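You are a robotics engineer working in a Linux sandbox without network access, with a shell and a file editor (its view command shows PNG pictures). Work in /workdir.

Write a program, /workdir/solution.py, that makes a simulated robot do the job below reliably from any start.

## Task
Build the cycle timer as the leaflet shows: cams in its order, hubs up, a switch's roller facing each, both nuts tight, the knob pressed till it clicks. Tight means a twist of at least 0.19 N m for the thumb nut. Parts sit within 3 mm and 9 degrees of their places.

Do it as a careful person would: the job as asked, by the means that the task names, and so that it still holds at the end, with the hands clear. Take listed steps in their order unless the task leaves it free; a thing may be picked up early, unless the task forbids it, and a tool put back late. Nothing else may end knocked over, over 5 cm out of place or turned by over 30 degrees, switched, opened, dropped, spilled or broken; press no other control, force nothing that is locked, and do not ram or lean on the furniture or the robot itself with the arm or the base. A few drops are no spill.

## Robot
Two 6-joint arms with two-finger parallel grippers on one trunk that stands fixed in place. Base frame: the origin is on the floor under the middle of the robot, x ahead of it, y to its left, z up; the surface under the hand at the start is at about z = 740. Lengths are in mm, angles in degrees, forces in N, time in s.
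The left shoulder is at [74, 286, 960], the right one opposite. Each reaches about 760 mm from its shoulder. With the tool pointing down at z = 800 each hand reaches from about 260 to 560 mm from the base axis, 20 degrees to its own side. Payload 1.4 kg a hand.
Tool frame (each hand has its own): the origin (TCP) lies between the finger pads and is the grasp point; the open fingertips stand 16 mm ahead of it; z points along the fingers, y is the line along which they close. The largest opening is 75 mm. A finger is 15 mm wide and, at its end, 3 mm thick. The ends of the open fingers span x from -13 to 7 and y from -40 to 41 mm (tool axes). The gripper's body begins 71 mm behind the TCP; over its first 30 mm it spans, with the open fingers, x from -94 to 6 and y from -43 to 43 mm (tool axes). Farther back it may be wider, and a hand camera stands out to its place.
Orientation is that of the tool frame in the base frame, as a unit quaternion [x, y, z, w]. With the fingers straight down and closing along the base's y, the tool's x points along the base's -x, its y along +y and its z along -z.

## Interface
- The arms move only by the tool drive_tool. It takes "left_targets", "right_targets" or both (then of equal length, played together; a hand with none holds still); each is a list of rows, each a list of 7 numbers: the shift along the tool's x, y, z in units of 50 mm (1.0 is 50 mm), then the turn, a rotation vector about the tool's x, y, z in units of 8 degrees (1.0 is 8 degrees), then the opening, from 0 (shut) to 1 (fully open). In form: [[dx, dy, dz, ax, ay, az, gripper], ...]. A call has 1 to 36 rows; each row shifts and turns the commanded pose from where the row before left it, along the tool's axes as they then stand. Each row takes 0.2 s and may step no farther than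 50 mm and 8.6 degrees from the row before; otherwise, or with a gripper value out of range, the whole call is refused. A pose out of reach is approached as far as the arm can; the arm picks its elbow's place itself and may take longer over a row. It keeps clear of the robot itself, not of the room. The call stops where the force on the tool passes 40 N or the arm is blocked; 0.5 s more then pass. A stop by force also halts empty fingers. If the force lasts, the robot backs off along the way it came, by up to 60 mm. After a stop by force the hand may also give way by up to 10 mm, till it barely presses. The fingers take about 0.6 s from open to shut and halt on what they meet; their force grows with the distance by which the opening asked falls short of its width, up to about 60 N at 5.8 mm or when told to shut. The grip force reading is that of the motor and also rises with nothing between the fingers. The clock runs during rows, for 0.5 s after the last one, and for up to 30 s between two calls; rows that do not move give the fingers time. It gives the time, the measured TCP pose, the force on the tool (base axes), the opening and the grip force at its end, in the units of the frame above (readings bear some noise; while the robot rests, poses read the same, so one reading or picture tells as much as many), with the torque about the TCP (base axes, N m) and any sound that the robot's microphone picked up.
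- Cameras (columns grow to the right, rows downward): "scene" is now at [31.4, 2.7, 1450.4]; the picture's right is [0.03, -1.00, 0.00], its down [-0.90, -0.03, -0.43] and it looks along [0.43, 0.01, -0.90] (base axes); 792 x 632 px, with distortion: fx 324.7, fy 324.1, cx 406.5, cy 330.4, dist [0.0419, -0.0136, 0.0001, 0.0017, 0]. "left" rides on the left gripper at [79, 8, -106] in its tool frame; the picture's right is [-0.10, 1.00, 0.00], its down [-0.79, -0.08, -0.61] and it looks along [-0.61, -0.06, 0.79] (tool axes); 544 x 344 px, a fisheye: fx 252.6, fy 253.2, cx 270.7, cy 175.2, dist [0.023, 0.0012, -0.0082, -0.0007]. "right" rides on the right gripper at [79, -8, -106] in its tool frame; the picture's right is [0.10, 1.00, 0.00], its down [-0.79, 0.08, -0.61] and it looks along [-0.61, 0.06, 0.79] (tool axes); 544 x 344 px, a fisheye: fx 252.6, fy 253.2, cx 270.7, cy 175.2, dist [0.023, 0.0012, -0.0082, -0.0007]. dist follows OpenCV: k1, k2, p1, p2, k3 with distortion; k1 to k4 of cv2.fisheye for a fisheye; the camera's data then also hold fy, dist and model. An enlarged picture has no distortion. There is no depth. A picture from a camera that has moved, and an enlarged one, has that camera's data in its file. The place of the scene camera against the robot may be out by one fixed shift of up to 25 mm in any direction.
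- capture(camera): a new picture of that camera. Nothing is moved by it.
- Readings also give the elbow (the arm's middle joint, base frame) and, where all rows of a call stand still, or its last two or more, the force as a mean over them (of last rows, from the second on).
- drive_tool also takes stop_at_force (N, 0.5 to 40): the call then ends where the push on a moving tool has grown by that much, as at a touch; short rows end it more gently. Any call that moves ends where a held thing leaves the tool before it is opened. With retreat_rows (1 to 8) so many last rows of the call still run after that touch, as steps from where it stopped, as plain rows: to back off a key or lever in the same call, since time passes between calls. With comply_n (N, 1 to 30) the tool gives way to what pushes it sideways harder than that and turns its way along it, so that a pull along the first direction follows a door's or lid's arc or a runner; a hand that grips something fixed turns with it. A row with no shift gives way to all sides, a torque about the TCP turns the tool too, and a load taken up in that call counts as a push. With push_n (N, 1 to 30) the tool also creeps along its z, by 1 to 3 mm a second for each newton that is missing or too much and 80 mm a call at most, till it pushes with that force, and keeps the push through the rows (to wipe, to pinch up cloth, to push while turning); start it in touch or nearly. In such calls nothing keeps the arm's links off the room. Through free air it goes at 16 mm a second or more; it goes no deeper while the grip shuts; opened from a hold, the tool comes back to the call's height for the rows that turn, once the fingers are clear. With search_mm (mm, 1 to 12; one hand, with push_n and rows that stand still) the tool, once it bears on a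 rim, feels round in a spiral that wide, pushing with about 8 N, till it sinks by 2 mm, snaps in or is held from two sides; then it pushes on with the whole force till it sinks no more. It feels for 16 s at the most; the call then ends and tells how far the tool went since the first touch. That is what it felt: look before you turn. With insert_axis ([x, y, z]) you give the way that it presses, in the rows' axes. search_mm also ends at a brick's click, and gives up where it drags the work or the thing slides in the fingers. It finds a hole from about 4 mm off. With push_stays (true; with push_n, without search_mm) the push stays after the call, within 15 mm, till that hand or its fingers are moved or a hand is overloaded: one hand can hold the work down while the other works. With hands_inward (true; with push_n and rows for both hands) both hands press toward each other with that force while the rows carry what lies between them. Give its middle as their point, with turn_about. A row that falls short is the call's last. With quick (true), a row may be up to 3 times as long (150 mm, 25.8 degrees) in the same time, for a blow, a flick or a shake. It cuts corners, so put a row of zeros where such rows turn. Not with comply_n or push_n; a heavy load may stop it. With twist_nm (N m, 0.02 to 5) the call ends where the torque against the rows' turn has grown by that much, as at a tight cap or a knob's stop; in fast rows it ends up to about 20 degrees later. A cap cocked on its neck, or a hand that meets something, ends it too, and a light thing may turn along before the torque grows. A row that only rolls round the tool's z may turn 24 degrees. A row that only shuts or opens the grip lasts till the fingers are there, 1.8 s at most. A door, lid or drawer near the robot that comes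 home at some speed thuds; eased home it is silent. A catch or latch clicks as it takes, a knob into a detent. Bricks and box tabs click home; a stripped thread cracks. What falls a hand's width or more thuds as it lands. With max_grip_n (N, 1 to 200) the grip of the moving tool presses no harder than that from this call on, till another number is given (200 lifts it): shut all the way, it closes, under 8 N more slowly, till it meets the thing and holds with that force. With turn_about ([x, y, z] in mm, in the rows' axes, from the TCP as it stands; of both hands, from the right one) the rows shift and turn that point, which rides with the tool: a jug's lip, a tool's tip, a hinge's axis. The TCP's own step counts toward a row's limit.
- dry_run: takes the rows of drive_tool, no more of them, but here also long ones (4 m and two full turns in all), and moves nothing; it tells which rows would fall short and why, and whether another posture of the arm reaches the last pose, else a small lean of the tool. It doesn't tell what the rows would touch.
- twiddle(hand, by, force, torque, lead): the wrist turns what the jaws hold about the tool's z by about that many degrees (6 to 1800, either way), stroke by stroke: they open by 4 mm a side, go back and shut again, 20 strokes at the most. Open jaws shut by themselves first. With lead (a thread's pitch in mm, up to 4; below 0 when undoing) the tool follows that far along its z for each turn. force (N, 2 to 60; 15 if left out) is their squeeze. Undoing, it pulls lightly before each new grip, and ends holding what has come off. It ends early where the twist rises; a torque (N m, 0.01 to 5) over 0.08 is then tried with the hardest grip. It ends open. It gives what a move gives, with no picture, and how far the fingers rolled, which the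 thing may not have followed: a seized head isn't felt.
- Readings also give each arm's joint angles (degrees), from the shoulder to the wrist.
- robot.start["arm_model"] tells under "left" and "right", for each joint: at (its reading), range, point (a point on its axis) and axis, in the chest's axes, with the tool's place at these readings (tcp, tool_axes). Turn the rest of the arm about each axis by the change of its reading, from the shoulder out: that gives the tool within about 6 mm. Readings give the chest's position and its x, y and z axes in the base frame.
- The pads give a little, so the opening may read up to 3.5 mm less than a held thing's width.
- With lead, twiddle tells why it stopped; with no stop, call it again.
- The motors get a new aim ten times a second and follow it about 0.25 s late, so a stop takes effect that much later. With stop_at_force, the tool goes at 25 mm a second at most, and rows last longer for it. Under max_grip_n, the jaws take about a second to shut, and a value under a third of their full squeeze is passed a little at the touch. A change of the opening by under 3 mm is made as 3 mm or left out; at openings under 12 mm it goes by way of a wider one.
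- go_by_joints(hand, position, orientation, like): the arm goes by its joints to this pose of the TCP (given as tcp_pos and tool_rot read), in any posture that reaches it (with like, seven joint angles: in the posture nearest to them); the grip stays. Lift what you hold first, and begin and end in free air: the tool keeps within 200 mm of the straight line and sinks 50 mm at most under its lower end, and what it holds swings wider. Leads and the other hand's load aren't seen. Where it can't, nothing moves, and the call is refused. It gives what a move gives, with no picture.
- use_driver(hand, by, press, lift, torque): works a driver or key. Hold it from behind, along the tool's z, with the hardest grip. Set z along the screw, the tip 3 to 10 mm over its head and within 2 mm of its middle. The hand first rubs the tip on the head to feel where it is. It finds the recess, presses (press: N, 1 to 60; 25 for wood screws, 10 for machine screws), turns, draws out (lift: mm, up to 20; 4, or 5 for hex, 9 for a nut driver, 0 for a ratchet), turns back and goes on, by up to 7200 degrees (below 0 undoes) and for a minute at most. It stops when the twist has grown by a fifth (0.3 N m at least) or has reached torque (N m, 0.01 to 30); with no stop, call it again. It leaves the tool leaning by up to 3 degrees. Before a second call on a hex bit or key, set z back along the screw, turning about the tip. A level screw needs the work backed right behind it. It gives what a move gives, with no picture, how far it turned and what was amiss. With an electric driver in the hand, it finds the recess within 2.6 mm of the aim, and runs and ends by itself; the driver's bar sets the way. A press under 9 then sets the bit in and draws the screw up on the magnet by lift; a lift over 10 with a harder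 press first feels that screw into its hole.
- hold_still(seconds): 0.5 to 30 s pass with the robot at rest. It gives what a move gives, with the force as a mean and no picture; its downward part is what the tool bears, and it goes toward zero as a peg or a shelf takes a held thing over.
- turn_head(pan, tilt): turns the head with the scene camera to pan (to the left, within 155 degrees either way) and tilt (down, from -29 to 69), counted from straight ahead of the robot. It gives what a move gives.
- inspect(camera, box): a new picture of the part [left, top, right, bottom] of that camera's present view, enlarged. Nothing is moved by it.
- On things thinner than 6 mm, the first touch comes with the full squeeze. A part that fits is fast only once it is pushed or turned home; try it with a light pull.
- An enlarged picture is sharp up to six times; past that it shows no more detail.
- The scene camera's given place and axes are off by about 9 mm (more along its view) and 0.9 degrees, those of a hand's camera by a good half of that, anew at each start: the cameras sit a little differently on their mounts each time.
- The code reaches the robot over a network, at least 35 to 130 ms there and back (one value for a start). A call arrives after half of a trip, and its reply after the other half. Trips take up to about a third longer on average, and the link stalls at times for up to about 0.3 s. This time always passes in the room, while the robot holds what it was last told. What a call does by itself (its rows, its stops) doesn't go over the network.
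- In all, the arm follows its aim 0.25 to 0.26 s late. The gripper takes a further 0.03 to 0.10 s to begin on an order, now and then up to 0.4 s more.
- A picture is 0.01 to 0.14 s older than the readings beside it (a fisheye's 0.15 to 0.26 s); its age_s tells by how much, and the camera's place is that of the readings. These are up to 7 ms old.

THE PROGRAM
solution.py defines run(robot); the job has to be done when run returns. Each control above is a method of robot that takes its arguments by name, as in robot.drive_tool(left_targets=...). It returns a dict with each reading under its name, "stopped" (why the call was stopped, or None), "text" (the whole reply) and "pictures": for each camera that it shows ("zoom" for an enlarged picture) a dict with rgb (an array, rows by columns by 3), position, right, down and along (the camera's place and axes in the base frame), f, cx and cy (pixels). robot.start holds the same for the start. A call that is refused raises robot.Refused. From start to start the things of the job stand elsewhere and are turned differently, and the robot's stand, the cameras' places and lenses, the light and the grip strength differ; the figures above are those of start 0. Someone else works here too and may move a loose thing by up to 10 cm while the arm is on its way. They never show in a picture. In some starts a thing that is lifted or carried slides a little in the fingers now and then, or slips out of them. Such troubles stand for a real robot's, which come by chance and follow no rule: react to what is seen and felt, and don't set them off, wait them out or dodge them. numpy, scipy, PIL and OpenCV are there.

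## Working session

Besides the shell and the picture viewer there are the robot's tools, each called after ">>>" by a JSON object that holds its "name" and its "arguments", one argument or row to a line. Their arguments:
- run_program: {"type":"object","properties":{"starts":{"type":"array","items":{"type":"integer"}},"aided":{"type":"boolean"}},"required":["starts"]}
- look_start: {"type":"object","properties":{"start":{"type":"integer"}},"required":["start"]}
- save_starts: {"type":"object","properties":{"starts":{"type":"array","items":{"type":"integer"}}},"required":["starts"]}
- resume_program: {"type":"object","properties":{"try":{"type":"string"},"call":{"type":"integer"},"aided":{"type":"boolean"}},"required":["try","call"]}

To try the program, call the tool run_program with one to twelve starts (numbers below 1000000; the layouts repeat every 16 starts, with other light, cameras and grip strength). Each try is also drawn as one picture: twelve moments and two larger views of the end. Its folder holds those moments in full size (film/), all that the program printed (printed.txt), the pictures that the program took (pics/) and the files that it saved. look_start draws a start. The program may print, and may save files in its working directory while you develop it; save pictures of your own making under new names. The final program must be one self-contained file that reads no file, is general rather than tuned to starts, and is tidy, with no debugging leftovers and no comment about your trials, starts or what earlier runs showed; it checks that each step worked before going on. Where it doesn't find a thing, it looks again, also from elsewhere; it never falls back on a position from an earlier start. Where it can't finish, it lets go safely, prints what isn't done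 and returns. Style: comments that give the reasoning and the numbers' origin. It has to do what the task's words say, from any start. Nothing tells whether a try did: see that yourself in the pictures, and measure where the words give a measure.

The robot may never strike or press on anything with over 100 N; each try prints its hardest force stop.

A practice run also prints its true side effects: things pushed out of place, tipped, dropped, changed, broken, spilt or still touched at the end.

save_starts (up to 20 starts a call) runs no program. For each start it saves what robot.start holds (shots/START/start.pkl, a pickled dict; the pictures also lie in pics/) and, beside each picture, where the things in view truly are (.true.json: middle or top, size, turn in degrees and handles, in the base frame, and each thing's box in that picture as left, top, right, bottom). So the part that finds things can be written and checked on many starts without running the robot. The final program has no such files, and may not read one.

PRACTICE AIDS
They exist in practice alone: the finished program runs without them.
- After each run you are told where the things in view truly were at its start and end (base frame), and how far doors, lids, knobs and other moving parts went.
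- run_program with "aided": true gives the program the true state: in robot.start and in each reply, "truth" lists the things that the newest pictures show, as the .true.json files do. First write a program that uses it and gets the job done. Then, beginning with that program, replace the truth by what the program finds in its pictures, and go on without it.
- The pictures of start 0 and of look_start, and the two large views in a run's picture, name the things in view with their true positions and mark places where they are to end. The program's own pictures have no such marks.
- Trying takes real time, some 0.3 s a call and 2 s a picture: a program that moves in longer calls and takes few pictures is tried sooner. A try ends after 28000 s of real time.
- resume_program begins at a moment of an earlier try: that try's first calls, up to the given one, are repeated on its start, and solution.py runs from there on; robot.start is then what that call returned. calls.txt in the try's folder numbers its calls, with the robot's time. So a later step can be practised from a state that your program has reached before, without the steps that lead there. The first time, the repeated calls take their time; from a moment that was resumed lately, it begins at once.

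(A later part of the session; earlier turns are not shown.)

```bash
cd /workdir; cat src/p7_eyes.py
```

```text
# ---------------------------------------------------------------------------- finding things

def corners_of(thing, grow=0.):
    """Points that span the thing in a picture, in its own axes."""
    kind = thing.kind
    rim = kind.outline * (1 + grow / norm(kind.outline, axis=1)[:, None])
    top = rim * (.85, .1) if kind.name == 'frame' else rim
    return np.vstack([level(rim, 0), level(top, kind.height)])


class Eyes:
    """Keeps the map true with the head's and the hands' cameras."""
    # Patches of the table for the head camera; together they span what the arms can reach.
    PATCHES, PATCH_HALF = [(x, y) for x in (310, 630) for y in (-285, 85, 455)], 210.

    def __init__(self, link, world, arms):
        self.link, self.world, self.arms = link, world, arms

    def ready(self, side):
        """The arm, with the other one out of its way and its readings' errors known."""
        arm = self.arms[side]
        for other in self.arms.values():
            if other is not arm:
                other.park()
        if not arm.calibrated:
            self.calibrate(arm)
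        return arm

    # The head camera.

    def head_picture(self, points=None):
        """The whole view, or an enlarged one of the points."""
        if points is None:
            self.wide = View(self.link.call('capture', camera='scene')['pictures']['scene'], 'scene')
            return self.wide
        uv = self.wide.pixels(apply(inv(self.world.camera(self.wide)), points))
        size = self.wide.rgb.shape[1::-1]
        box = np.r_[np.clip(uv.min(0), 0, size), np.clip(uv.max(0), 0, size)].astype(int).tolist()
        return View(self.link.call('inspect', camera='scene', box=box)['pictures']['zoom'], 'scene')

    def sight_platform(self):
        """The robot's own platform shows how the head camera sits."""
        view = self.head_picture()
        fit = spot_platform(view, self.world.camera(view))
        if fit.score > .4:
            self.world.learn(view, self.world.platform, fit)

    def read_leaflet(self):
        """Maps the leaflet and gives the cams' names from the bottom up."""
        world, shape = self.world, leaflet_shape()
        for glance in (None, (12, 52), (-12, 52), (0, 64)):
            if glance:
                self.link.call('turn_head', pan=glance[0], tilt=glance[1])
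            wide = self.head_picture()
            fit = spot_leaflet(wide, world.camera(wide), world.table)
            if fit.score < .55:
                continue
            board = world.camera(wide) @ fit.T
            view = self.head_picture(apply(board, level(rect(-240, 240, -10, 330), 0)))
            fit = fit_shape(shape, inv(world.camera(view)) @ board, view, (), (5, 5, 8, 1, 1, 1), 4.)
            dbg_fit('leaflet', view, shape, fit)  # DEV
            order = read_cam_order(view, fit.T)
            if order:
                world.put(world.leaflet, world.camera(view) @ fit.T)
                world.learn(view, world.leaflet, fit)
                return order
        raise Trouble('the leaflet could not be read')

    def missing(self):
        loads = [arm.load for arm in self.arms.values()]
        return [thing for thing in self.world.things
                if not thing.mapped and thing.seat is None and thing not in loads]

    def is_taken(self, point):
        """Whether the map already has something there."""
        for thing in self.world.things:
            if thing.mapped:
                x, y, _ = apply(inv(self.world.place(thing)), point)
                if (abs(thing.kind.outline).max(0) + 4 > (abs(x), abs(y))).all():
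                    return True
        return False

    def spot(self, view, centre, half, screens=()):
        """What a view of a patch shows of the missing kinds, as (merit, view, kind, fit)."""
        world, camera = self.world, self.world.camera(view)
        leaflet = inv(camera) @ world.place(world.leaflet)
        found = spot_parts(view, inv(camera) @ shift(*centre, world.table), half,
                           {thing.kind: thing.rest for thing in self.missing()}, screens,
                           lambda T: behind_leaflet(T[:3, 3], leaflet) or self.is_taken((camera @ T)[:3, 3]))
        return [(merit, view, kind, fit) for merit, kind, fit in found]

    def enter(self, found, least):
        """Maps the missing things at their best sightings."""
        world = self.world
        for merit, view, kind, fit in sorted(found, key=lambda sighting: -sighting[0]):
            T = world.camera(view) @ fit.T
            thing = next((thing for thing in self.missing() if thing.kind is kind), None)
            if thing and merit > least and not self.is_taken(T[:3, 3]):
                dbg_fit('spot ' + kind.name, view, kind.shape, fit, (), merit, T[:3, 3], yaw_of(T))  # DEV
                world.put(thing, T)
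                if not world.learn(view, thing, fit):
                    thing.mapped = False
                    continue
                thing.turn_is_sure, thing.last_seen = not kind.disc, None
                world.found_at.append(world.place(thing)[:2, 3])
                if kind.rest and thing is not world.frame and not world.sticks:
                    world.sticks = [world.place(thing) @ shift(x, 0, -kind.rest) for x in (-36, 36)]

    def survey(self):
        """Looks for the missing things with the head camera."""
        for arm in self.arms.values():
            arm.park()
        self.head_picture()
        found = []
        for x, y in self.PATCHES:
            view = self.head_picture(level(rect(x - 190, x + 200, y - 215, y + 215), self.world.table))
            found += self.spot(view, (x, y), self.PATCH_HALF)
        # A sighting at the rim of its picture is a poor one; the frame gets a picture of its own.
        frames = [sighting for sighting in found if sighting[2].name == 'frame']
        if frames:
            _, view, _, fit = max(frames, key=lambda sighting: sighting[0])
            self.find_frame(self.world.camera(view) @ fit.T, 15.)
        self.enter(found, .42)
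        dbg('survey: missing', [thing.name for thing in self.missing()])  # DEV

    def find_frame(self, T, radius):
        """Maps the frame, which stands within radius of T, with the head camera."""
        world, frame = self.world, self.world.frame
        view = self.head_picture(apply(T, corners_of(frame, 35 + radius)))
        fit = recognise(frame.kind, inv(world.camera(view)) @ T, view, radius, 180.)
        dbg_fit('find frame', view, frame.kind.shape, fit)  # DEV
        if fit.score > frame.kind.least_score:
            world.put(frame, world.camera(view) @ fit.T)
            frame.turn_is_sure = world.learn(view, frame, fit)
            world.found_at += list(apply(world.place(frame), level(frame.kind.outline, 0))[:, :2])

    # The hands' cameras.

    def viewpoint(self, side, point, distance, roll=0., without=None):
        """Joints for a look at the point from about that far, with the last joint near roll."""
        world, options = self.world, []
        for yaw, pitch, lean, slant, farther in product(range(-180, 180, 15), (-20, 0, 15, 30), (-20, 0, 20),
                                                        (12, 25), (0, 60, 130)):
            R = pointing_down(yaw, pitch, lean)
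            ray = R @ ry(-slant)[:, 2]
            eye = point - (distance + farther) * ray
            options.append((.1 * deg(np.arccos(-ray[2])) + .04 * farther + .05 * np.hypot(pitch, lean),
                            eye, pose(R, eye - R @ world.mounts[side][:3, 3])))
        costs, eyes, tools = map(np.array, zip(*options))
        qs = world.joints(side, tools)
        costs = costs + reach_cost(world, side, tools, 0) + .06 * np.nan_to_num(abs(qs[:, 5] - roll))
        obstacles, screens = world.obstacles(), world.obstacles(without=without)
        for k in np.argsort(costs)[:np.isfinite(costs).sum()]:
            sight = np.linspace(eyes[k], point, 20)[:-2]
            if (tools[k][2, 3] > world.table + 80 and obstacles.clearance(tools[k], hand_points(75)) >= 30
                    and (without is world.frame or screens.distances(sight).min() > 4)):
                return qs[k]
        return None

    def overlook(self, thing, roll=0., distance=230.):
        """Brings the nearer hand that can to where it sees a thing on the frame."""
        point = self.world.place(thing)[:3, 3]
        for side in sorted(SIDE, key=lambda side: norm((point - arm_base(side))[:2])):
            if self.viewpoint(side, point, distance, roll, self.world.frame) is not None:
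                arm = self.ready(side)
                arm.opening = 75.
                arm.travel(self.viewpoint(side, point, distance, roll, self.world.frame))
                return arm
        raise Trouble(f'no hand can look at the {thing.name}')

    def screens(self, view, thing=None):
        """What may hide the thing: the fingers, their load and the things about it."""
        world, arm = self.world, self.arms[view.camera]
        back, hand = inv(world.camera(view)), inv(world.mounts[arm.side])
        screens = [(fingers_shape(round(view.width)), hand, 1.5)]
        if arm.load and thing is not arm.load:
            screens.append((arm.load.kind.shape, hand @ arm.held, 1.5))
        if thing and thing is not arm.load:
            here = world.place(thing)[:3, 3]
            screens += [(other.kind.shape, back @ world.place(other), 1.) for other in world.things
                        if other is not thing and (other.mapped or other.seat is not None)
                        and norm(world.place(other)[:3, 3] - here) < 130 + other.kind.radius
                        and not (thing.kind is CLOSED_FRAME and other.name == 'top plate')]
        return screens

    def measure(self, arm, thing, view=None):
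        """Where the arm sees a mapped thing, or None if it is not there. The pose is in the
        terms of this arm's model here and now, so it holds more finely than the map."""
        world, kind = self.world, thing.kind
        view = view or arm.look(apply(world.place(thing), corners_of(thing, 14 if arm.looks > 1 else 45)))
        expected, spread = world.expect(view, thing)
        screens = self.screens(view, thing)
        leeway = np.r_[5, 5, 2 * spread[2] + 1, 2 * spread[3:5] + .3, 6]
        turn = np.clip(3 * spread[5], 6, 180) if thing.turn_is_sure else 180.
        for radius, turn in ((np.clip(3 * spread[:2].max(), 6, 50), turn), (25 + kind.radius / 2, 180.)):
            fit = recognise(kind, expected, view, radius, turn, screens, leeway)
            if thing is world.frame or .25 < fit.score < .7:
                fit = polish(kind.shape, fit, expected, view, screens, leeway)
            if kind.key and turn <= 90:
                fit = right_way_round(kind, fit, view, screens, leeway, .12)
            misfit = colour_misfit(kind, fit.T, view) if thing is not world.frame else 0.
            dbg_fit('measure ' + thing.name, view, kind.shape, fit, screens, 'misfit', misfit, 'spread', spread)  # DEV
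            if fit.score < kind.least_score or misfit > 2.:
                continue
            if not (thing.turn_is_sure and world.learn(view, thing, fit)):
                world.put(thing, world.camera(view) @ fit.T)
                if not world.learn(view, thing, fit):
                    continue
            thing.turn_is_sure = True
            arm.looks += 1
            return world.camera(view) @ fit.T
        return None

    def measure_load(self, arm, just_taken=False):
        """Finds how the part lies in the fingers now."""
        kind, mount = arm.load.kind, self.world.mounts[arm.side]
        if arm.has_lost_load():
            raise Trouble(f'the {kind.name} slipped out of the fingers')
        view = arm.look(apply(arm.tool @ arm.held, corners_of(arm.load, 10)))
        expected, screens, leeway = inv(mount) @ arm.held, self.screens(view, arm.load), (3, 3, 2, 3, 3, 4)
        fit = fit_shape(kind.shape, expected, view, screens, leeway, 1.5)
        # A disc turns only by rolling between the fingers; its hole tells more than the clutter
        # behind it only if there is reason to ask.
        rolled = kind.disc and (just_taken or norm((fit.T - expected)[:3, 3]) > 1.2)
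        if rolled or fit.score < .7:
            fit = max(fit, recognise(kind, expected, view, 8., 16., screens, leeway), key=lambda f: f.score)
        if fit.score < .7:
            fit = polish(kind.shape, fit, expected, view, screens, leeway)
        dbg_fit('load ' + kind.name, view, kind.shape, fit, screens, untwist(inv(expected) @ fit.T))  # DEV
        if fit.score < kind.least_score:
            raise Trouble(f'the {kind.name} is not seen in the fingers')
        arm.held = mount @ fit.T

    def calibrate(self, arm):
        """Looks at the frame and at parts with the wrist turned three ways, which tells the
        joints' offsets apart."""
        world = self.world

        def face(thing, distance, roll):
            q = self.viewpoint(arm.side, world.place(thing)[:3, 3], distance, roll, thing)
            if q is not None:
                arm.travel(q)
            return q is not None
        if not any(face(world.frame, 340, roll) and self.find_bearings(arm) for roll in (0, -45, 45, -90)):
            raise Trouble(f'the {arm.side} hand\'s camera did not find its bearings')
        near = sorted((thing for thing in world.things if thing.mapped and thing is not world.frame
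                       and thing.kind.repeats and not thing.kind.disc),
                      key=lambda thing: abs(norm((world.place(thing)[:3, 3] - arm_base(arm.side))[:2]) - 400))
        for thing, distance, roll in zip([world.frame] + near, (300, 260, 230), (70, -70, 0)):
            if face(thing, distance, roll):
                self.measure(arm, thing)
        arm.calibrated = True

    def find_bearings(self, arm):
        """An arm's first look is at the frame, which nothing else resembles."""
        world, frame = self.world, self.world.frame
        if not arm.find_mount():
            return False
        view = arm.look(apply(world.place(frame), corners_of(frame, 55)))
        fit = recognise_blindly(frame.kind, world.expect(view, frame)[0], view, self.screens(view, frame))
        dbg_fit('measure frame', view, frame.kind.shape, fit)  # DEV
        return fit.score > .55 and world.learn(view, frame, fit)

    def scan(self, centre, sides=tuple(SIDE)):
        """Looks for the missing things on one patch, with the nearer hand that can."""
        point = np.r_[centre, self.world.table]
        for side in sorted(sides, key=lambda side: norm((point - arm_base(side))[:2])):
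            if self.viewpoint(side, point, 320) is not None:
                arm = self.ready(side)
                q = self.viewpoint(side, point, 320)
                if q is not None:
                    arm.opening = 75.
                    arm.travel(q)
                    view = arm.look(point + level(arc(150, count=12), 0))
                    self.enter(self.spot(view, centre, 130., self.screens(view)), .42)
                    return

    def search(self, wanted):
        """Scans the table by hand till wanted() holds. What lies under the robot's platform
        or behind its arms comes first, since the head cannot see it."""
        patches = [(x, y) for x in (220, 70, 400, 580) for y in range(660, -661, -165)
                   if x > 100 or abs(y) > PLATFORM_HALF[1]]
        for patch in patches:
            if not wanted() and norm(np.array(self.world.found_at) - patch, axis=1).min() < 190:
                self.scan(patch)

    def find(self, thing):
        """Maps a missing thing: where it was, then from the head, then by hand all over."""
        def found():
            return thing.mapped
        if thing.last_seen is not None:
            self.scan(thing.last_seen)
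        if not found():
            self.survey()
        self.search(found)
        if not found():
            raise Trouble(f'the {thing.name} was not found')
```

```bash
cd /workdir; cat src/p3_parts.py
```

```text
# ---------------------------------------------------------------------------- the kit
# All sizes were measured in close pictures. A part's origin is on its underside, and its
# x axis points at the flat of its D hole (a switch's: away from its roller), so every
# part ends up turned like the frame. The frame's origin is on top of its base, and its x
# axis runs from the shaft to the pins.

SHAFT_X, SHAFT_TOP = -20.2, 88.6
PINS_X, PINS_Y, PINS_TOP = 27., 11., 64.
POSTS_X, POSTS_TOP, STUDS_TOP = 68., 64.5, 78.2
BASE_HEIGHT, LAYER = 30., 11.
CAM_LOBES = {'blue': ((0, 60), (180, 240)), 'green': ((60, 150), (240, 300)),
             'yellow': ((150, 180), (300, 360)), 'red': ((0, 150), (180, 330)),
             'white': ((30, 60), (120, 150), (210, 300))}
LEAFLET_WIDTH, LEAFLET_HEIGHT, LEAFLET_SLOPE = 428., 307., 60.
# The top of the platform that the robot's arms stand on; it can overhang the table.
PLATFORM, PLATFORM_HALF = shift(41.5, 0, 856), np.array([121.5, 435.])


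def frame_shape(closed=False):
    """Once the top plate is on, it hides much of the frame and has to stand in for that."""
    shape = Shape(0., 2.)
    shape.block(rect(-82, 82, -42, 42), -2, 0, foot=0)      # the base is a lid on a smaller box
    shape.edge(level(rect(-78, 78, -38, 38), -BASE_HEIGHT), True, .5)
    shape.prism(rect(-78, 78, -38, 38), -BASE_HEIGHT, -2)
    if closed:
        shape.block(rect(-78, 78, -17, 17), POSTS_TOP, POSTS_TOP + 3)
    for side in (-1, 1):
        shape.rod(5.5, 0, POSTS_TOP, (side * POSTS_X, 0))
        shape.rod(3., POSTS_TOP, STUDS_TOP, (side * POSTS_X, 0), top=.5, foot=0)
        shape.rod(1.95, 0, PINS_TOP - 4, (PINS_X, side * PINS_Y), top=0, foot=0)
        for end in (-1, 1):
            shape.circle(4.2, .3, (73. * end, 33. * side), .5)
    axis = (SHAFT_X, 0)
    section = arc(5., 60, 300, 10, axis)
    shape.limb(5., 0, 84, axis, 60, 300)
    for corner in section[[0, -1]]:
        shape.edge([[*corner, 0], [*corner, 84]], weight=.7)
    shape.lump(np.vstack([level(section, 0), level(section, 84),
                          level(arc(2.7, count=8, at=axis), SHAFT_TOP)]))
    shape.circle(2.7, SHAFT_TOP, axis, .5)
    shape.rod(4.45, 0, 7.3, (6., 33.))      # the pawl's post and arm
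    shape.block(np.array([[-18, 27.5], [1, 30.25], [1, 34.45], [-18, 31.7]]), 1, 5.5, foot=0)
    return shape


def d_hole(z, shape=None):
    shape = shape or Shape(z)
    rim = level(arc(5.52, 60, 300, 9), z)
    shape.edge(rim, gap=.8)
    shape.edge(rim[[-1, 0]], gap=.5)
    return shape


def cam_outline(lobes):
    """For each lobe its own outline, with ramps of 5 degrees, and the valley after it."""
    pieces = []
    for (start, end), (after, _) in zip(lobes, lobes[1:] + ((lobes[0][0] + 360, 0),)):
        pieces.append(np.vstack([arc(18.65, start, start, 1),
                                 arc(22.15, start + 5, end - 5, (end - start) // 5),
                                 arc(18.65, end, end, 1)]))
        pieces.append(arc(18.65, end, after, (after - end) // 5 + 1)[1:-1])
    return pieces


def cam_shape(lobes):
    shape, pieces = Shape(8.), cam_outline(lobes)
    shape.edge(level(np.vstack(pieces), 8), True)
    shape.edge(level(np.vstack(pieces), 0), True, .6)
    for lobe, (start, end), (after, _) in zip(pieces[::2], lobes, lobes[1:] + lobes[:1]):
        shape.prism(lobe, 0, 8)
        shape.limb(22.15, 0, 8, start=start + 5, end=end - 5)
        shape.limb(18.65, 0, 8, start=end, end=end + (after - end) % 360)
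        for corner in lobe[[1, -2]]:
            shape.edge([[*corner, 0], [*corner, 8]], weight=.7)
    shape.prism(arc(18.65, count=24), 0, 8)
    shape.rod(10., 8, LAYER)
    return d_hole(LAYER, shape)


def ratchet_shape():
    shape = Shape(8., .9)
    teeth = np.vstack([arc(radius, a + lag, a + lag, 1)
                       for a in range(0, 360, 10) for radius, lag in ((25., 0), (23.4, 6.7))])
    shape.edge(level(teeth, 8), True)
    shape.edge(level(teeth, 0), True, .6)
    shape.prism(arc(24., count=24), 0, 8)
    return d_hole(8, shape)


def dial_shape():
    shape = Shape(8.)
    shape.rod(26., 0, 8)
    return d_hole(8, shape)


def pinned_shape(height):
    """The spacer, and the body of a switch: 18 by 36, but their edges are rounded off."""
    shape = Shape(height)
    shape.block(rect(-8.9, 8.9, -17.9, 17.9), 0, height)
    for side in (-1, 1):
        shape.circle(2.55, height, (0, side * PINS_Y), gap=.8)
    return shape


def switch_shape():
    shape = pinned_shape(LAYER)
    for y in (-11, 0, 11):
        terminal = rect(9, 18, y - 3.1, y + 3.1)
        shape.edge(level(terminal, 6.1))
        shape.prism(terminal, 5.3, 6.1)
    shape.rod(2.65, 1.8, 8.2, (-21., -6.), foot=.7)
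    lever = np.array([[-9.5, 15], [-19, -4]])
    shape.edge(level(lever, 8.5), weight=.3)
    shape.prism(np.vstack([lever - (.4, 0), lever + (.4, 0)]), 2.5, 8.5)
    return shape


def plate_shape():
    shape = Shape(3., 2.)
    shape.block(rect(-78, 78, -17, 17), 0, 3)
    for x, radius in ((-POSTS_X, 3.55), (POSTS_X, 3.55), (SHAFT_X, 5.7)):
        shape.circle(radius, 3, (x, 0), gap=.8)
    return shape


def nut_shape():
    shape = Shape(17., .8)
    shape.rod(12.32, 7, 17, foot=.8)
    shape.rod(6.9, 0, 7, top=0)
    shape.circle(3.24, 17, gap=.5)
    return shape


def knob_shape():
    shape = Shape(20.4, .8)
    shape.rod(12.66, 0, 18.4, top=.6, foot=1)
    shape.circle(10.86, 20.4, weight=.4)
    shape.lump(np.vstack([level(arc(12.66, count=24), 18.4), level(arc(10.86, count=24), 20.4)]))
    return shape


def leaflet_shape():
    """The board's rim, the panels' grid and the large drawing from above. The board lies
    in the x, y plane as one reads it, with the origin at the middle of its foot."""
    shape = Shape(0., 6.)
    shape.edge(level(rect(-LEAFLET_WIDTH / 2, LEAFLET_WIDTH / 2, 0, LEAFLET_HEIGHT), 0), True)
    shape.edge(level(rect(54, 192, 11, 81), 0), True, 2.)
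    shape.edge(level(rect(58, 188, 31, 60), 0), True)
    for y in (96.5, 186, 275):
        shape.edge([[-205, y, 0], [205, y, 0]], weight=.4)
    return shape


@lru_cache(maxsize=None)
def fingers_shape(width):
    """The fingers in tool axes: wedges whose backs run up at about 45 degrees. The edges
    are those that the hand's own camera sees against the table."""
    shape = Shape(0., 1.5)
    for side in (1, -1):
        def placed(corners):
            return (np.array(corners, float) + (0, width / 2, 0)) * (1, side, 1)
        front = [[7, 2.85, 15.8], [6.8, 7.75, -11.1], [7, 19.7, -40], [7, 25, -66]]
        back = [[-5.7, 0, 16], [-26.3, .4, -10], [-48.8, 2.4, -33], [-94, 3, -56]]
        shape.edge(placed(front[:3]))
        shape.edge(placed([[7, 2.4, 16], [7, .5, 16]]), weight=2., gap=.4)
        shape.edge(placed([[6, 0, 16]] + back[:3]))
        for i in range(3):
            inner = [[7, 0, front[i][2]], [7, 0, front[i + 1][2]]]
            shape.lump(placed(front[i:i + 2] + back[i:i + 2] + inner))
    return shape


class Kind:
    """What is known of a kind of part before it is seen."""

    def __init__(self, name, shape, outline, height, face, colour, *, count=1, rest=0.,
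                 repeats=360, key=None, disc=False, rough=None, waist=3.):
        self.name, self.shape, self.outline, self.height = name, shape, outline, height
        self.face = face            # points on its top that show its colour
        self.colour = colour        # logs of red/green, blue/green and brightness, less the table's
        self.count = count
        self.rest = rest            # the height of its origin over the table
        self.repeats = repeats      # the turn after which it fits again; 0 if round
        self.key = key              # its hole for the shaft
        self.disc = disc            # whether only the hole tells how it is turned
        self.rough = rough or (shape, repeats)      # a plainer shape for the first search
        self.waist = waist          # the height at which the pads hold it
        self.radius = norm(outline, axis=1).max()
        self.least_score = .4       # of a close fit
        self.scale = 1. if self.radius < 50 else .4     # pixels to the mm in a search


def make_kinds():
    def ring(radius, z):
        return level(arc(radius, count=24), z)

    def discs(*rods):
        shape = Shape(8.)
        for rod in rods:
            shape.rod(*rod)
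        return shape, 0
    strip = np.array([[x, y] for x in (-5, 5) for y in range(-15, 16, 3)])
    tints = {'blue': (-.6, .7, -.5), 'green': (-.8, -.45, -.55), 'yellow': (.08, -1., -.25),
             'red': (1., 0, -.65), 'white': (-.05, .13, .2)}
    any_cam = discs((18.65, 0, 8), (10., 8, LAYER))
    any_cam[0].circle(22., 8)
    shaft_hole = Shape(3.)
    shaft_hole.circle(5.7, 3, (SHAFT_X, 0), gap=.8)
    kinds = [Kind(name + ' cam', cam_shape(lobes), np.vstack(cam_outline(lobes)), LAYER, ring(15, 8),
                  tints[name], key=d_hole(LAYER), rough=any_cam) for name, lobes in CAM_LOBES.items()]
    kinds += [
        Kind('frame', frame_shape(), rect(-82, 82, -42, 42), SHAFT_TOP,
             level(strip * (12, 2), 0), (-.08, .14, -.15), rest=BASE_HEIGHT),
        Kind('ratchet wheel', ratchet_shape(), arc(25.), 8., ring(15, 8), (-.08, .17, -.4),
             key=d_hole(8), disc=True, rough=discs((24.2, 0, 8))),
        Kind('dial', dial_shape(), arc(26.), 8., ring(10, 8), (-.03, .02, .15),
             key=d_hole(8), disc=True, rough=discs((26., 0, 8))),
        Kind('spacer', pinned_shape(8.), rect(-9, 9, -18, 18), 8., level(strip, 8),
             (.43, -.42, -.55), repeats=180),
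        Kind('switch', switch_shape(), rect(-24, 18, -18, 18), LAYER, level(strip, LAYER),
             (-.06, .16, -1.2), count=5, rough=(pinned_shape(LAYER), 180)),
        Kind('top plate', plate_shape(), rect(-78, 78, -17, 17), 3.,
             level(strip[:, ::-1] * (4, 2), 3), (.07, -.44, -.3), key=shaft_hole,
             rest=12.),     # it lies on two sticks
        Kind('thumb nut', nut_shape(), arc(12.3), 17., ring(8, 17), (.12, -.66, -.4),
             count=2, repeats=0, waist=12.),
        Kind('knob', knob_shape(), arc(12.7), 20.4, ring(7, 20.4), (-.06, .14, -1.3),
             repeats=0, waist=10.)]
    return {kind.name: kind for kind in kinds}


KINDS = make_kinds()
CLOSED_FRAME = copy(KINDS['frame'])
CLOSED_FRAME.shape = frame_shape(closed=True)


# ---------------------------------------------------------------------------- recognising

def colour_misfit(kind, T, view):
    """How far the colour at T is from the kind's; up to 1 is usual. Each point is compared
    with the table just beside it, which takes out the light's cast and any shadow's edge."""
    bearing = kind.face[:, :2] / norm(kind.face[:, :2], axis=1)[:, None]
    beside = level(bearing * ((bearing @ kind.outline.T).max(1)[:, None] + 10), -kind.rest)
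    uv = view.pixels(apply(T, np.stack([kind.face, beside])))
    own, table = sample(view.rgb, uv)[:, view.inside(uv, 0).all(0)] + 8.
    if len(own) < 5:
        return np.inf
    c = np.log(own / table)
    seen = np.median([c[:, 0] - c[:, 1], c[:, 2] - c[:, 1], c.mean(1)], axis=1)
    tint = .14 + .3 * norm(kind.colour[:2])
    return norm((seen - kind.colour) / (tint, tint, .45 + .3 * abs(kind.colour[2])))


def turns(kind, repeats, within=180., pixels=3.):
    """Yaws to try, spaced so that the rim moves by so many pixels of the search."""
    step = deg(pixels / kind.scale / kind.radius)
    count = int(min(within, repeats / 2) / step)
    return np.arange(-count, count + 1) * step


def round_search_scale(kind):
    """Coarse enough to blur a disc's teeth into a circle."""
    return .55 if kind.disc else kind.scale


def recognise_disc(kind, T, view, radius, turn, screens, leeway):
    """The rim gives a disc's place and the hole its turn. From afar the ratchet's rim is a
    plain circle; close up its teeth, which repeat every 10 degrees, fix it better."""
    plain = kind.rough[0]
    rims = [fit_shape(plain, place, view, screens, leeway, 3.)
            for _, place in best_places(plain, T, view, radius, [0.], round_search_scale(kind), 2)]
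    rims += [fit_shape(kind.shape, place, view, screens, leeway, 1.5)
             for _, place in best_places(kind.shape, T, view, radius, np.arange(-4, 5, 2.), 1.5, 1)]
    rim = max(rims, key=lambda fit: fit.score)
    keys = [fit_shape(kind.key, start, view, screens, (.4, .4, .2, .2, .2, 8), .7) for _, start
            in best_places(kind.key, rim.T, view, 1., np.arange(-turn, turn + 1, 4.), 4.)]
    place = max(keys, key=lambda fit: fit.score).T
    place[:3, 3] = rim.T[:3, 3]
    fit = max((fit_shape(kind.shape, place @ pose(rz(lag)), view, screens, leeway, .8)
               for lag in (0, -3.3, 3.3)), key=lambda fit: fit.score)
    fit.score = max(fit.score, rim.score)
    return fit


def right_way_round(kind, fit, view, screens, leeway, doubt=0.):
    """The plate and two of the cams look the same after half a turn, but for the shaft's hole.
    The other way round has to be better by doubt."""
    def merit(fit):
        return fit.score + fit_shape(kind.key, fit.T, view, screens, [.3] * 6, .5).score
    turned = fit_shape(kind.shape, fit.T @ pose(rz(180)), view, screens, leeway, 1.5)
    return turned if merit(turned) > merit(fit) + doubt else fit


def recognise(kind, T, view, radius, turn=180., screens=(), leeway=(5, 5, 8, 2, 2, 6)):
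    """The best fit of the kind within radius and turn of T."""
    if kind.disc:
        return recognise_disc(kind, T, view, radius, turn, screens, leeway)
    places = best_places(kind.shape, T, view, radius, turns(kind, kind.repeats, turn), 1.5 * kind.scale)
    fit = max((fit_shape(kind.shape, start, view, screens, leeway, 2.5 / kind.scale)
               for match, start in places if match >= min(.6 * places[0][0], places[0][0])),
              key=lambda fit: fit.score)
    return right_way_round(kind, fit, view, screens, leeway) if kind.key and turn > 90 else fit


def recognise_blindly(kind, T, view, screens):
    """For a camera whose pose is still off by centimetres and degrees. The search is made at
    several ranges, and its best fit is then nudged every way till it gets no better."""
    leeway = (5, 5, 60, 7, 7, 6)

    def ranged(T, factors):
        return [pose(T[:3, :3], factor * T[:3, 3]) for factor in factors]
    fit = max((recognise(kind, start, view, 80., 14., screens, leeway)
               for start in ranged(T, np.arange(.82, 1.2, .045))), key=lambda fit: fit.score)
    while True:
        starts = ranged(fit.T, (.95, .975, 1.025, 1.05))
        starts += [fit.T @ twist(nudge) for nudge in np.vstack([np.eye(6), -np.eye(6)]) * 2.5]
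        nudged = max((fit_shape(kind.shape, start, view, screens, leeway, 3.) for start in starts),
                     key=lambda fit: fit.score)
        if nudged.score < fit.score + .02:
            return fit
        fit = nudged


def spot_parts(view, patch, half, rests, screens=(), ignore=lambda T: False):
    """All that looks like one of the kinds on a square of the table about patch (a pose in
    the camera's axes), as (merit, kind, fit). Rests gives the kinds, and how high each lies."""
    found, peaks = [], {}
    for kind, rest in rests.items():
        shape, repeats = kind.rough
        if shape not in peaks:
            peaks[shape] = best_places(shape, patch @ shift(z=rest), view, half,
                                       turns(kind, repeats, pixels=4.5), round_search_scale(kind),
                                       16 if kind.radius < 50 else 3, 25.)
        likely = [T for match, T in peaks[shape]
                  if match > .15 and not ignore(T) and colour_misfit(kind, T, view) < 1.5]
        for T in likely[:kind.count + 2]:
            fit = recognise(kind, T, view, 5 / kind.scale, 180., screens, (5, 5, 8, 1, 1, 6))
            misfit = colour_misfit(kind, fit.T, view)
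            whole = len(kind.shape.seen_from(inv(fit.T)[:3, 3])[0])
            # A fit that has to leave the table by a twentieth of its distance is the wrong size.
            lifted = abs((inv(patch) @ fit.T)[2, 3] - rest) / norm(fit.T[:3, 3])
            if fit.score > .35 and misfit < 1.3 and fit.count > .6 * whole and lifted < .05:
                found.append((fit.score - .15 * misfit, kind, fit))
    return found


def spot_platform(view, camera):
    """The platform's fit in a wide picture from a camera that may be 30 mm off."""
    shape = Shape(0., 8.)
    shape.edge(level(rect(-1, 1, -1, 1) * PLATFORM_HALF, 0), True)
    fit = max((fit_shape(shape, inv(camera) @ PLATFORM @ shift(*offset), view, (), (15, 15, 15, 1, 1, 1), 14.)
               for offset in product((0, -18, 18), repeat=3)), key=lambda fit: fit.score)
    # Its own measures are known to a few millimetres only.
    fit.info = np.linalg.inv(np.linalg.pinv(fit.info) + np.diag(np.square([1.5, 3, 5, .5, .5, .1])))
    return fit


def leaflet_pose(x, y, yaw, table):
    """The board with its foot at x, y, leaning back toward yaw."""
    return pose(rz(yaw - 90) @ rx(LEAFLET_SLOPE), (x, y, table + 1))


def spot_leaflet(view, camera, table):
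    """The leaflet's fit in a wide picture. It is the largest patch of print on white; about
    there it is tried at all places and turns, by where it bears ink and where it is blank."""
    grey = view.rgb.min(2).astype(np.float32)
    size = 2 * int(view.f / 44) + 1
    paper = np.minimum(*(cv2.morphologyEx(grey, cv2.MORPH_CLOSE, np.ones(box))
                         for box in ((size, 1), (1, size))))     # long gaps in a wall are no ink
    ink = (1 - grey / (paper + 1)) * (paper / np.percentile(paper, 98)) ** 2
    busiest = (-50, 200, 0)     # title and icons draw the print's middle up and to the left
    back, middle = inv(camera), apply(leaflet_pose(0, 0, 0, table), busiest)
    grid = level(np.mgrid[300:1200:10, -700:800:10].reshape(2, -1).T, middle[2])
    density = cv2.GaussianBlur(np.clip(ink - .15, 0, .2), (0, 0), view.f / 8)
    centre = grid[np.argmax(sample(density, view.pixels(apply(back, grid))[None]))]
    corners = np.array([[-205.5 + 82.3 * (i % 5), 275 - 89.5 * (i // 5)] for i in range(10)])
    title = np.array([[x, 290] for x in range(-190, -20, 18)])
    rim = np.array([[x, y] for x in (-218, 218) for y in range(30, 300, 45)])
    inked = np.vstack([title, corners + (3, -9), corners[1:7] + (71, -9), corners + (32, -40),
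                       [[-50, 30], [-50, 60]]])
    blank = np.vstack([title + (205, 3), rim, corners + (41, -88), [[-108, 50], [25, 50]]])
    marks = level(np.vstack([inked, blank]), 0)

    def best(yaw, centre, offsets, ink):
        at = leaflet_pose(0, 0, yaw, table)
        at[:3, 3] = centre - at[:3, :3] @ busiest
        seen = sample(ink, view.pixels(apply(back, apply(at, marks) + offsets[:, None])))
        scores = seen[:, :len(inked)].mean(1) - seen[:, len(inked):].mean(1)
        offset = offsets[np.argmax(scores)]
        return scores.max(), yaw, centre + offset, shift(*offset) @ at
    soft, sharp = (np.sqrt(cv2.GaussianBlur(ink, (0, 0), view.f / k) + .02) for k in (130, 260))
    flat = level(np.mgrid[-150:151:6, -150:151:6].reshape(2, -1).T, 0)
    coarse = sorted((best(yaw, centre, flat, soft) for yaw in range(-70, 71, 3)), key=lambda b: -b[0])
    # The camera's own height is uncertain, so the second round also tries up and down.
    around = np.mgrid[-40:41:4, -16:17:4, -32:33:4].reshape(3, -1).T
    fine = [max((best(yaw + turn, centre, around, sharp) for turn in (-1.5, 0, 1.5)), key=lambda b: b[0])
            for _, yaw, centre, _ in coarse[:4]]
    fits = [fit_shape(leaflet_shape(), back @ b[3], view, (), (15, 15, 15, 2, 3, 3), 8.) for b in fine]
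    return max(fits, key=lambda fit: fit.score)


def behind_leaflet(point, leaflet):
    """Whether the leaflet hides this point from a camera at the origin."""
    back = inv(leaflet)
    eye, point = back[:3, 3], apply(back, point)
    x, y, _ = eye + (point - eye) * eye[2] / (eye[2] - point[2])
    return abs(x) < LEAFLET_WIDTH / 2 and 0 < y < LEAFLET_HEIGHT and point[2] < 0


def read_cam_order(view, T):
    """Steps 3 to 7 each show their cam in the top right corner of the panel. Gives the
    cams' names from the bottom up, or None if the colours leave a doubt."""
    spot = level(np.vstack([arc(2.5, count=8), arc(5., count=16)]) * (1, .6), 0)
    tints = []
    for step in range(3, 8):
        row, column = divmod(step - 1, 5)
        icon = T @ shift(-135.5 + 82.3 * column, 266 - 89.7 * row)
        own, paper = view.colours(apply(icon, spot)), view.colours(apply(icon, spot + (-55, -16, 0)))
        if min(len(own), len(paper)) < len(spot):
            return None
        c = np.log((np.median(own, 0) + 8) / (np.percentile(paper, 80, axis=0) + 8))
        tints.append([c[0] - c[1], c[2] - c[1]])
    printed = {'blue': (-.55, .7), 'green': (-.75, -.55), 'yellow': (.25, -1.1), 'red': (1.1, 0.),
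               'white': (0., -.05)}
    orders = sorted((norm(np.array(tints) - [printed[name] for name in order]), order)
                    for order in permutations(printed))
    if orders[0][0] > .8 * orders[1][0]:
        return None
    return [name + ' cam' for name in orders[0][1]]
```

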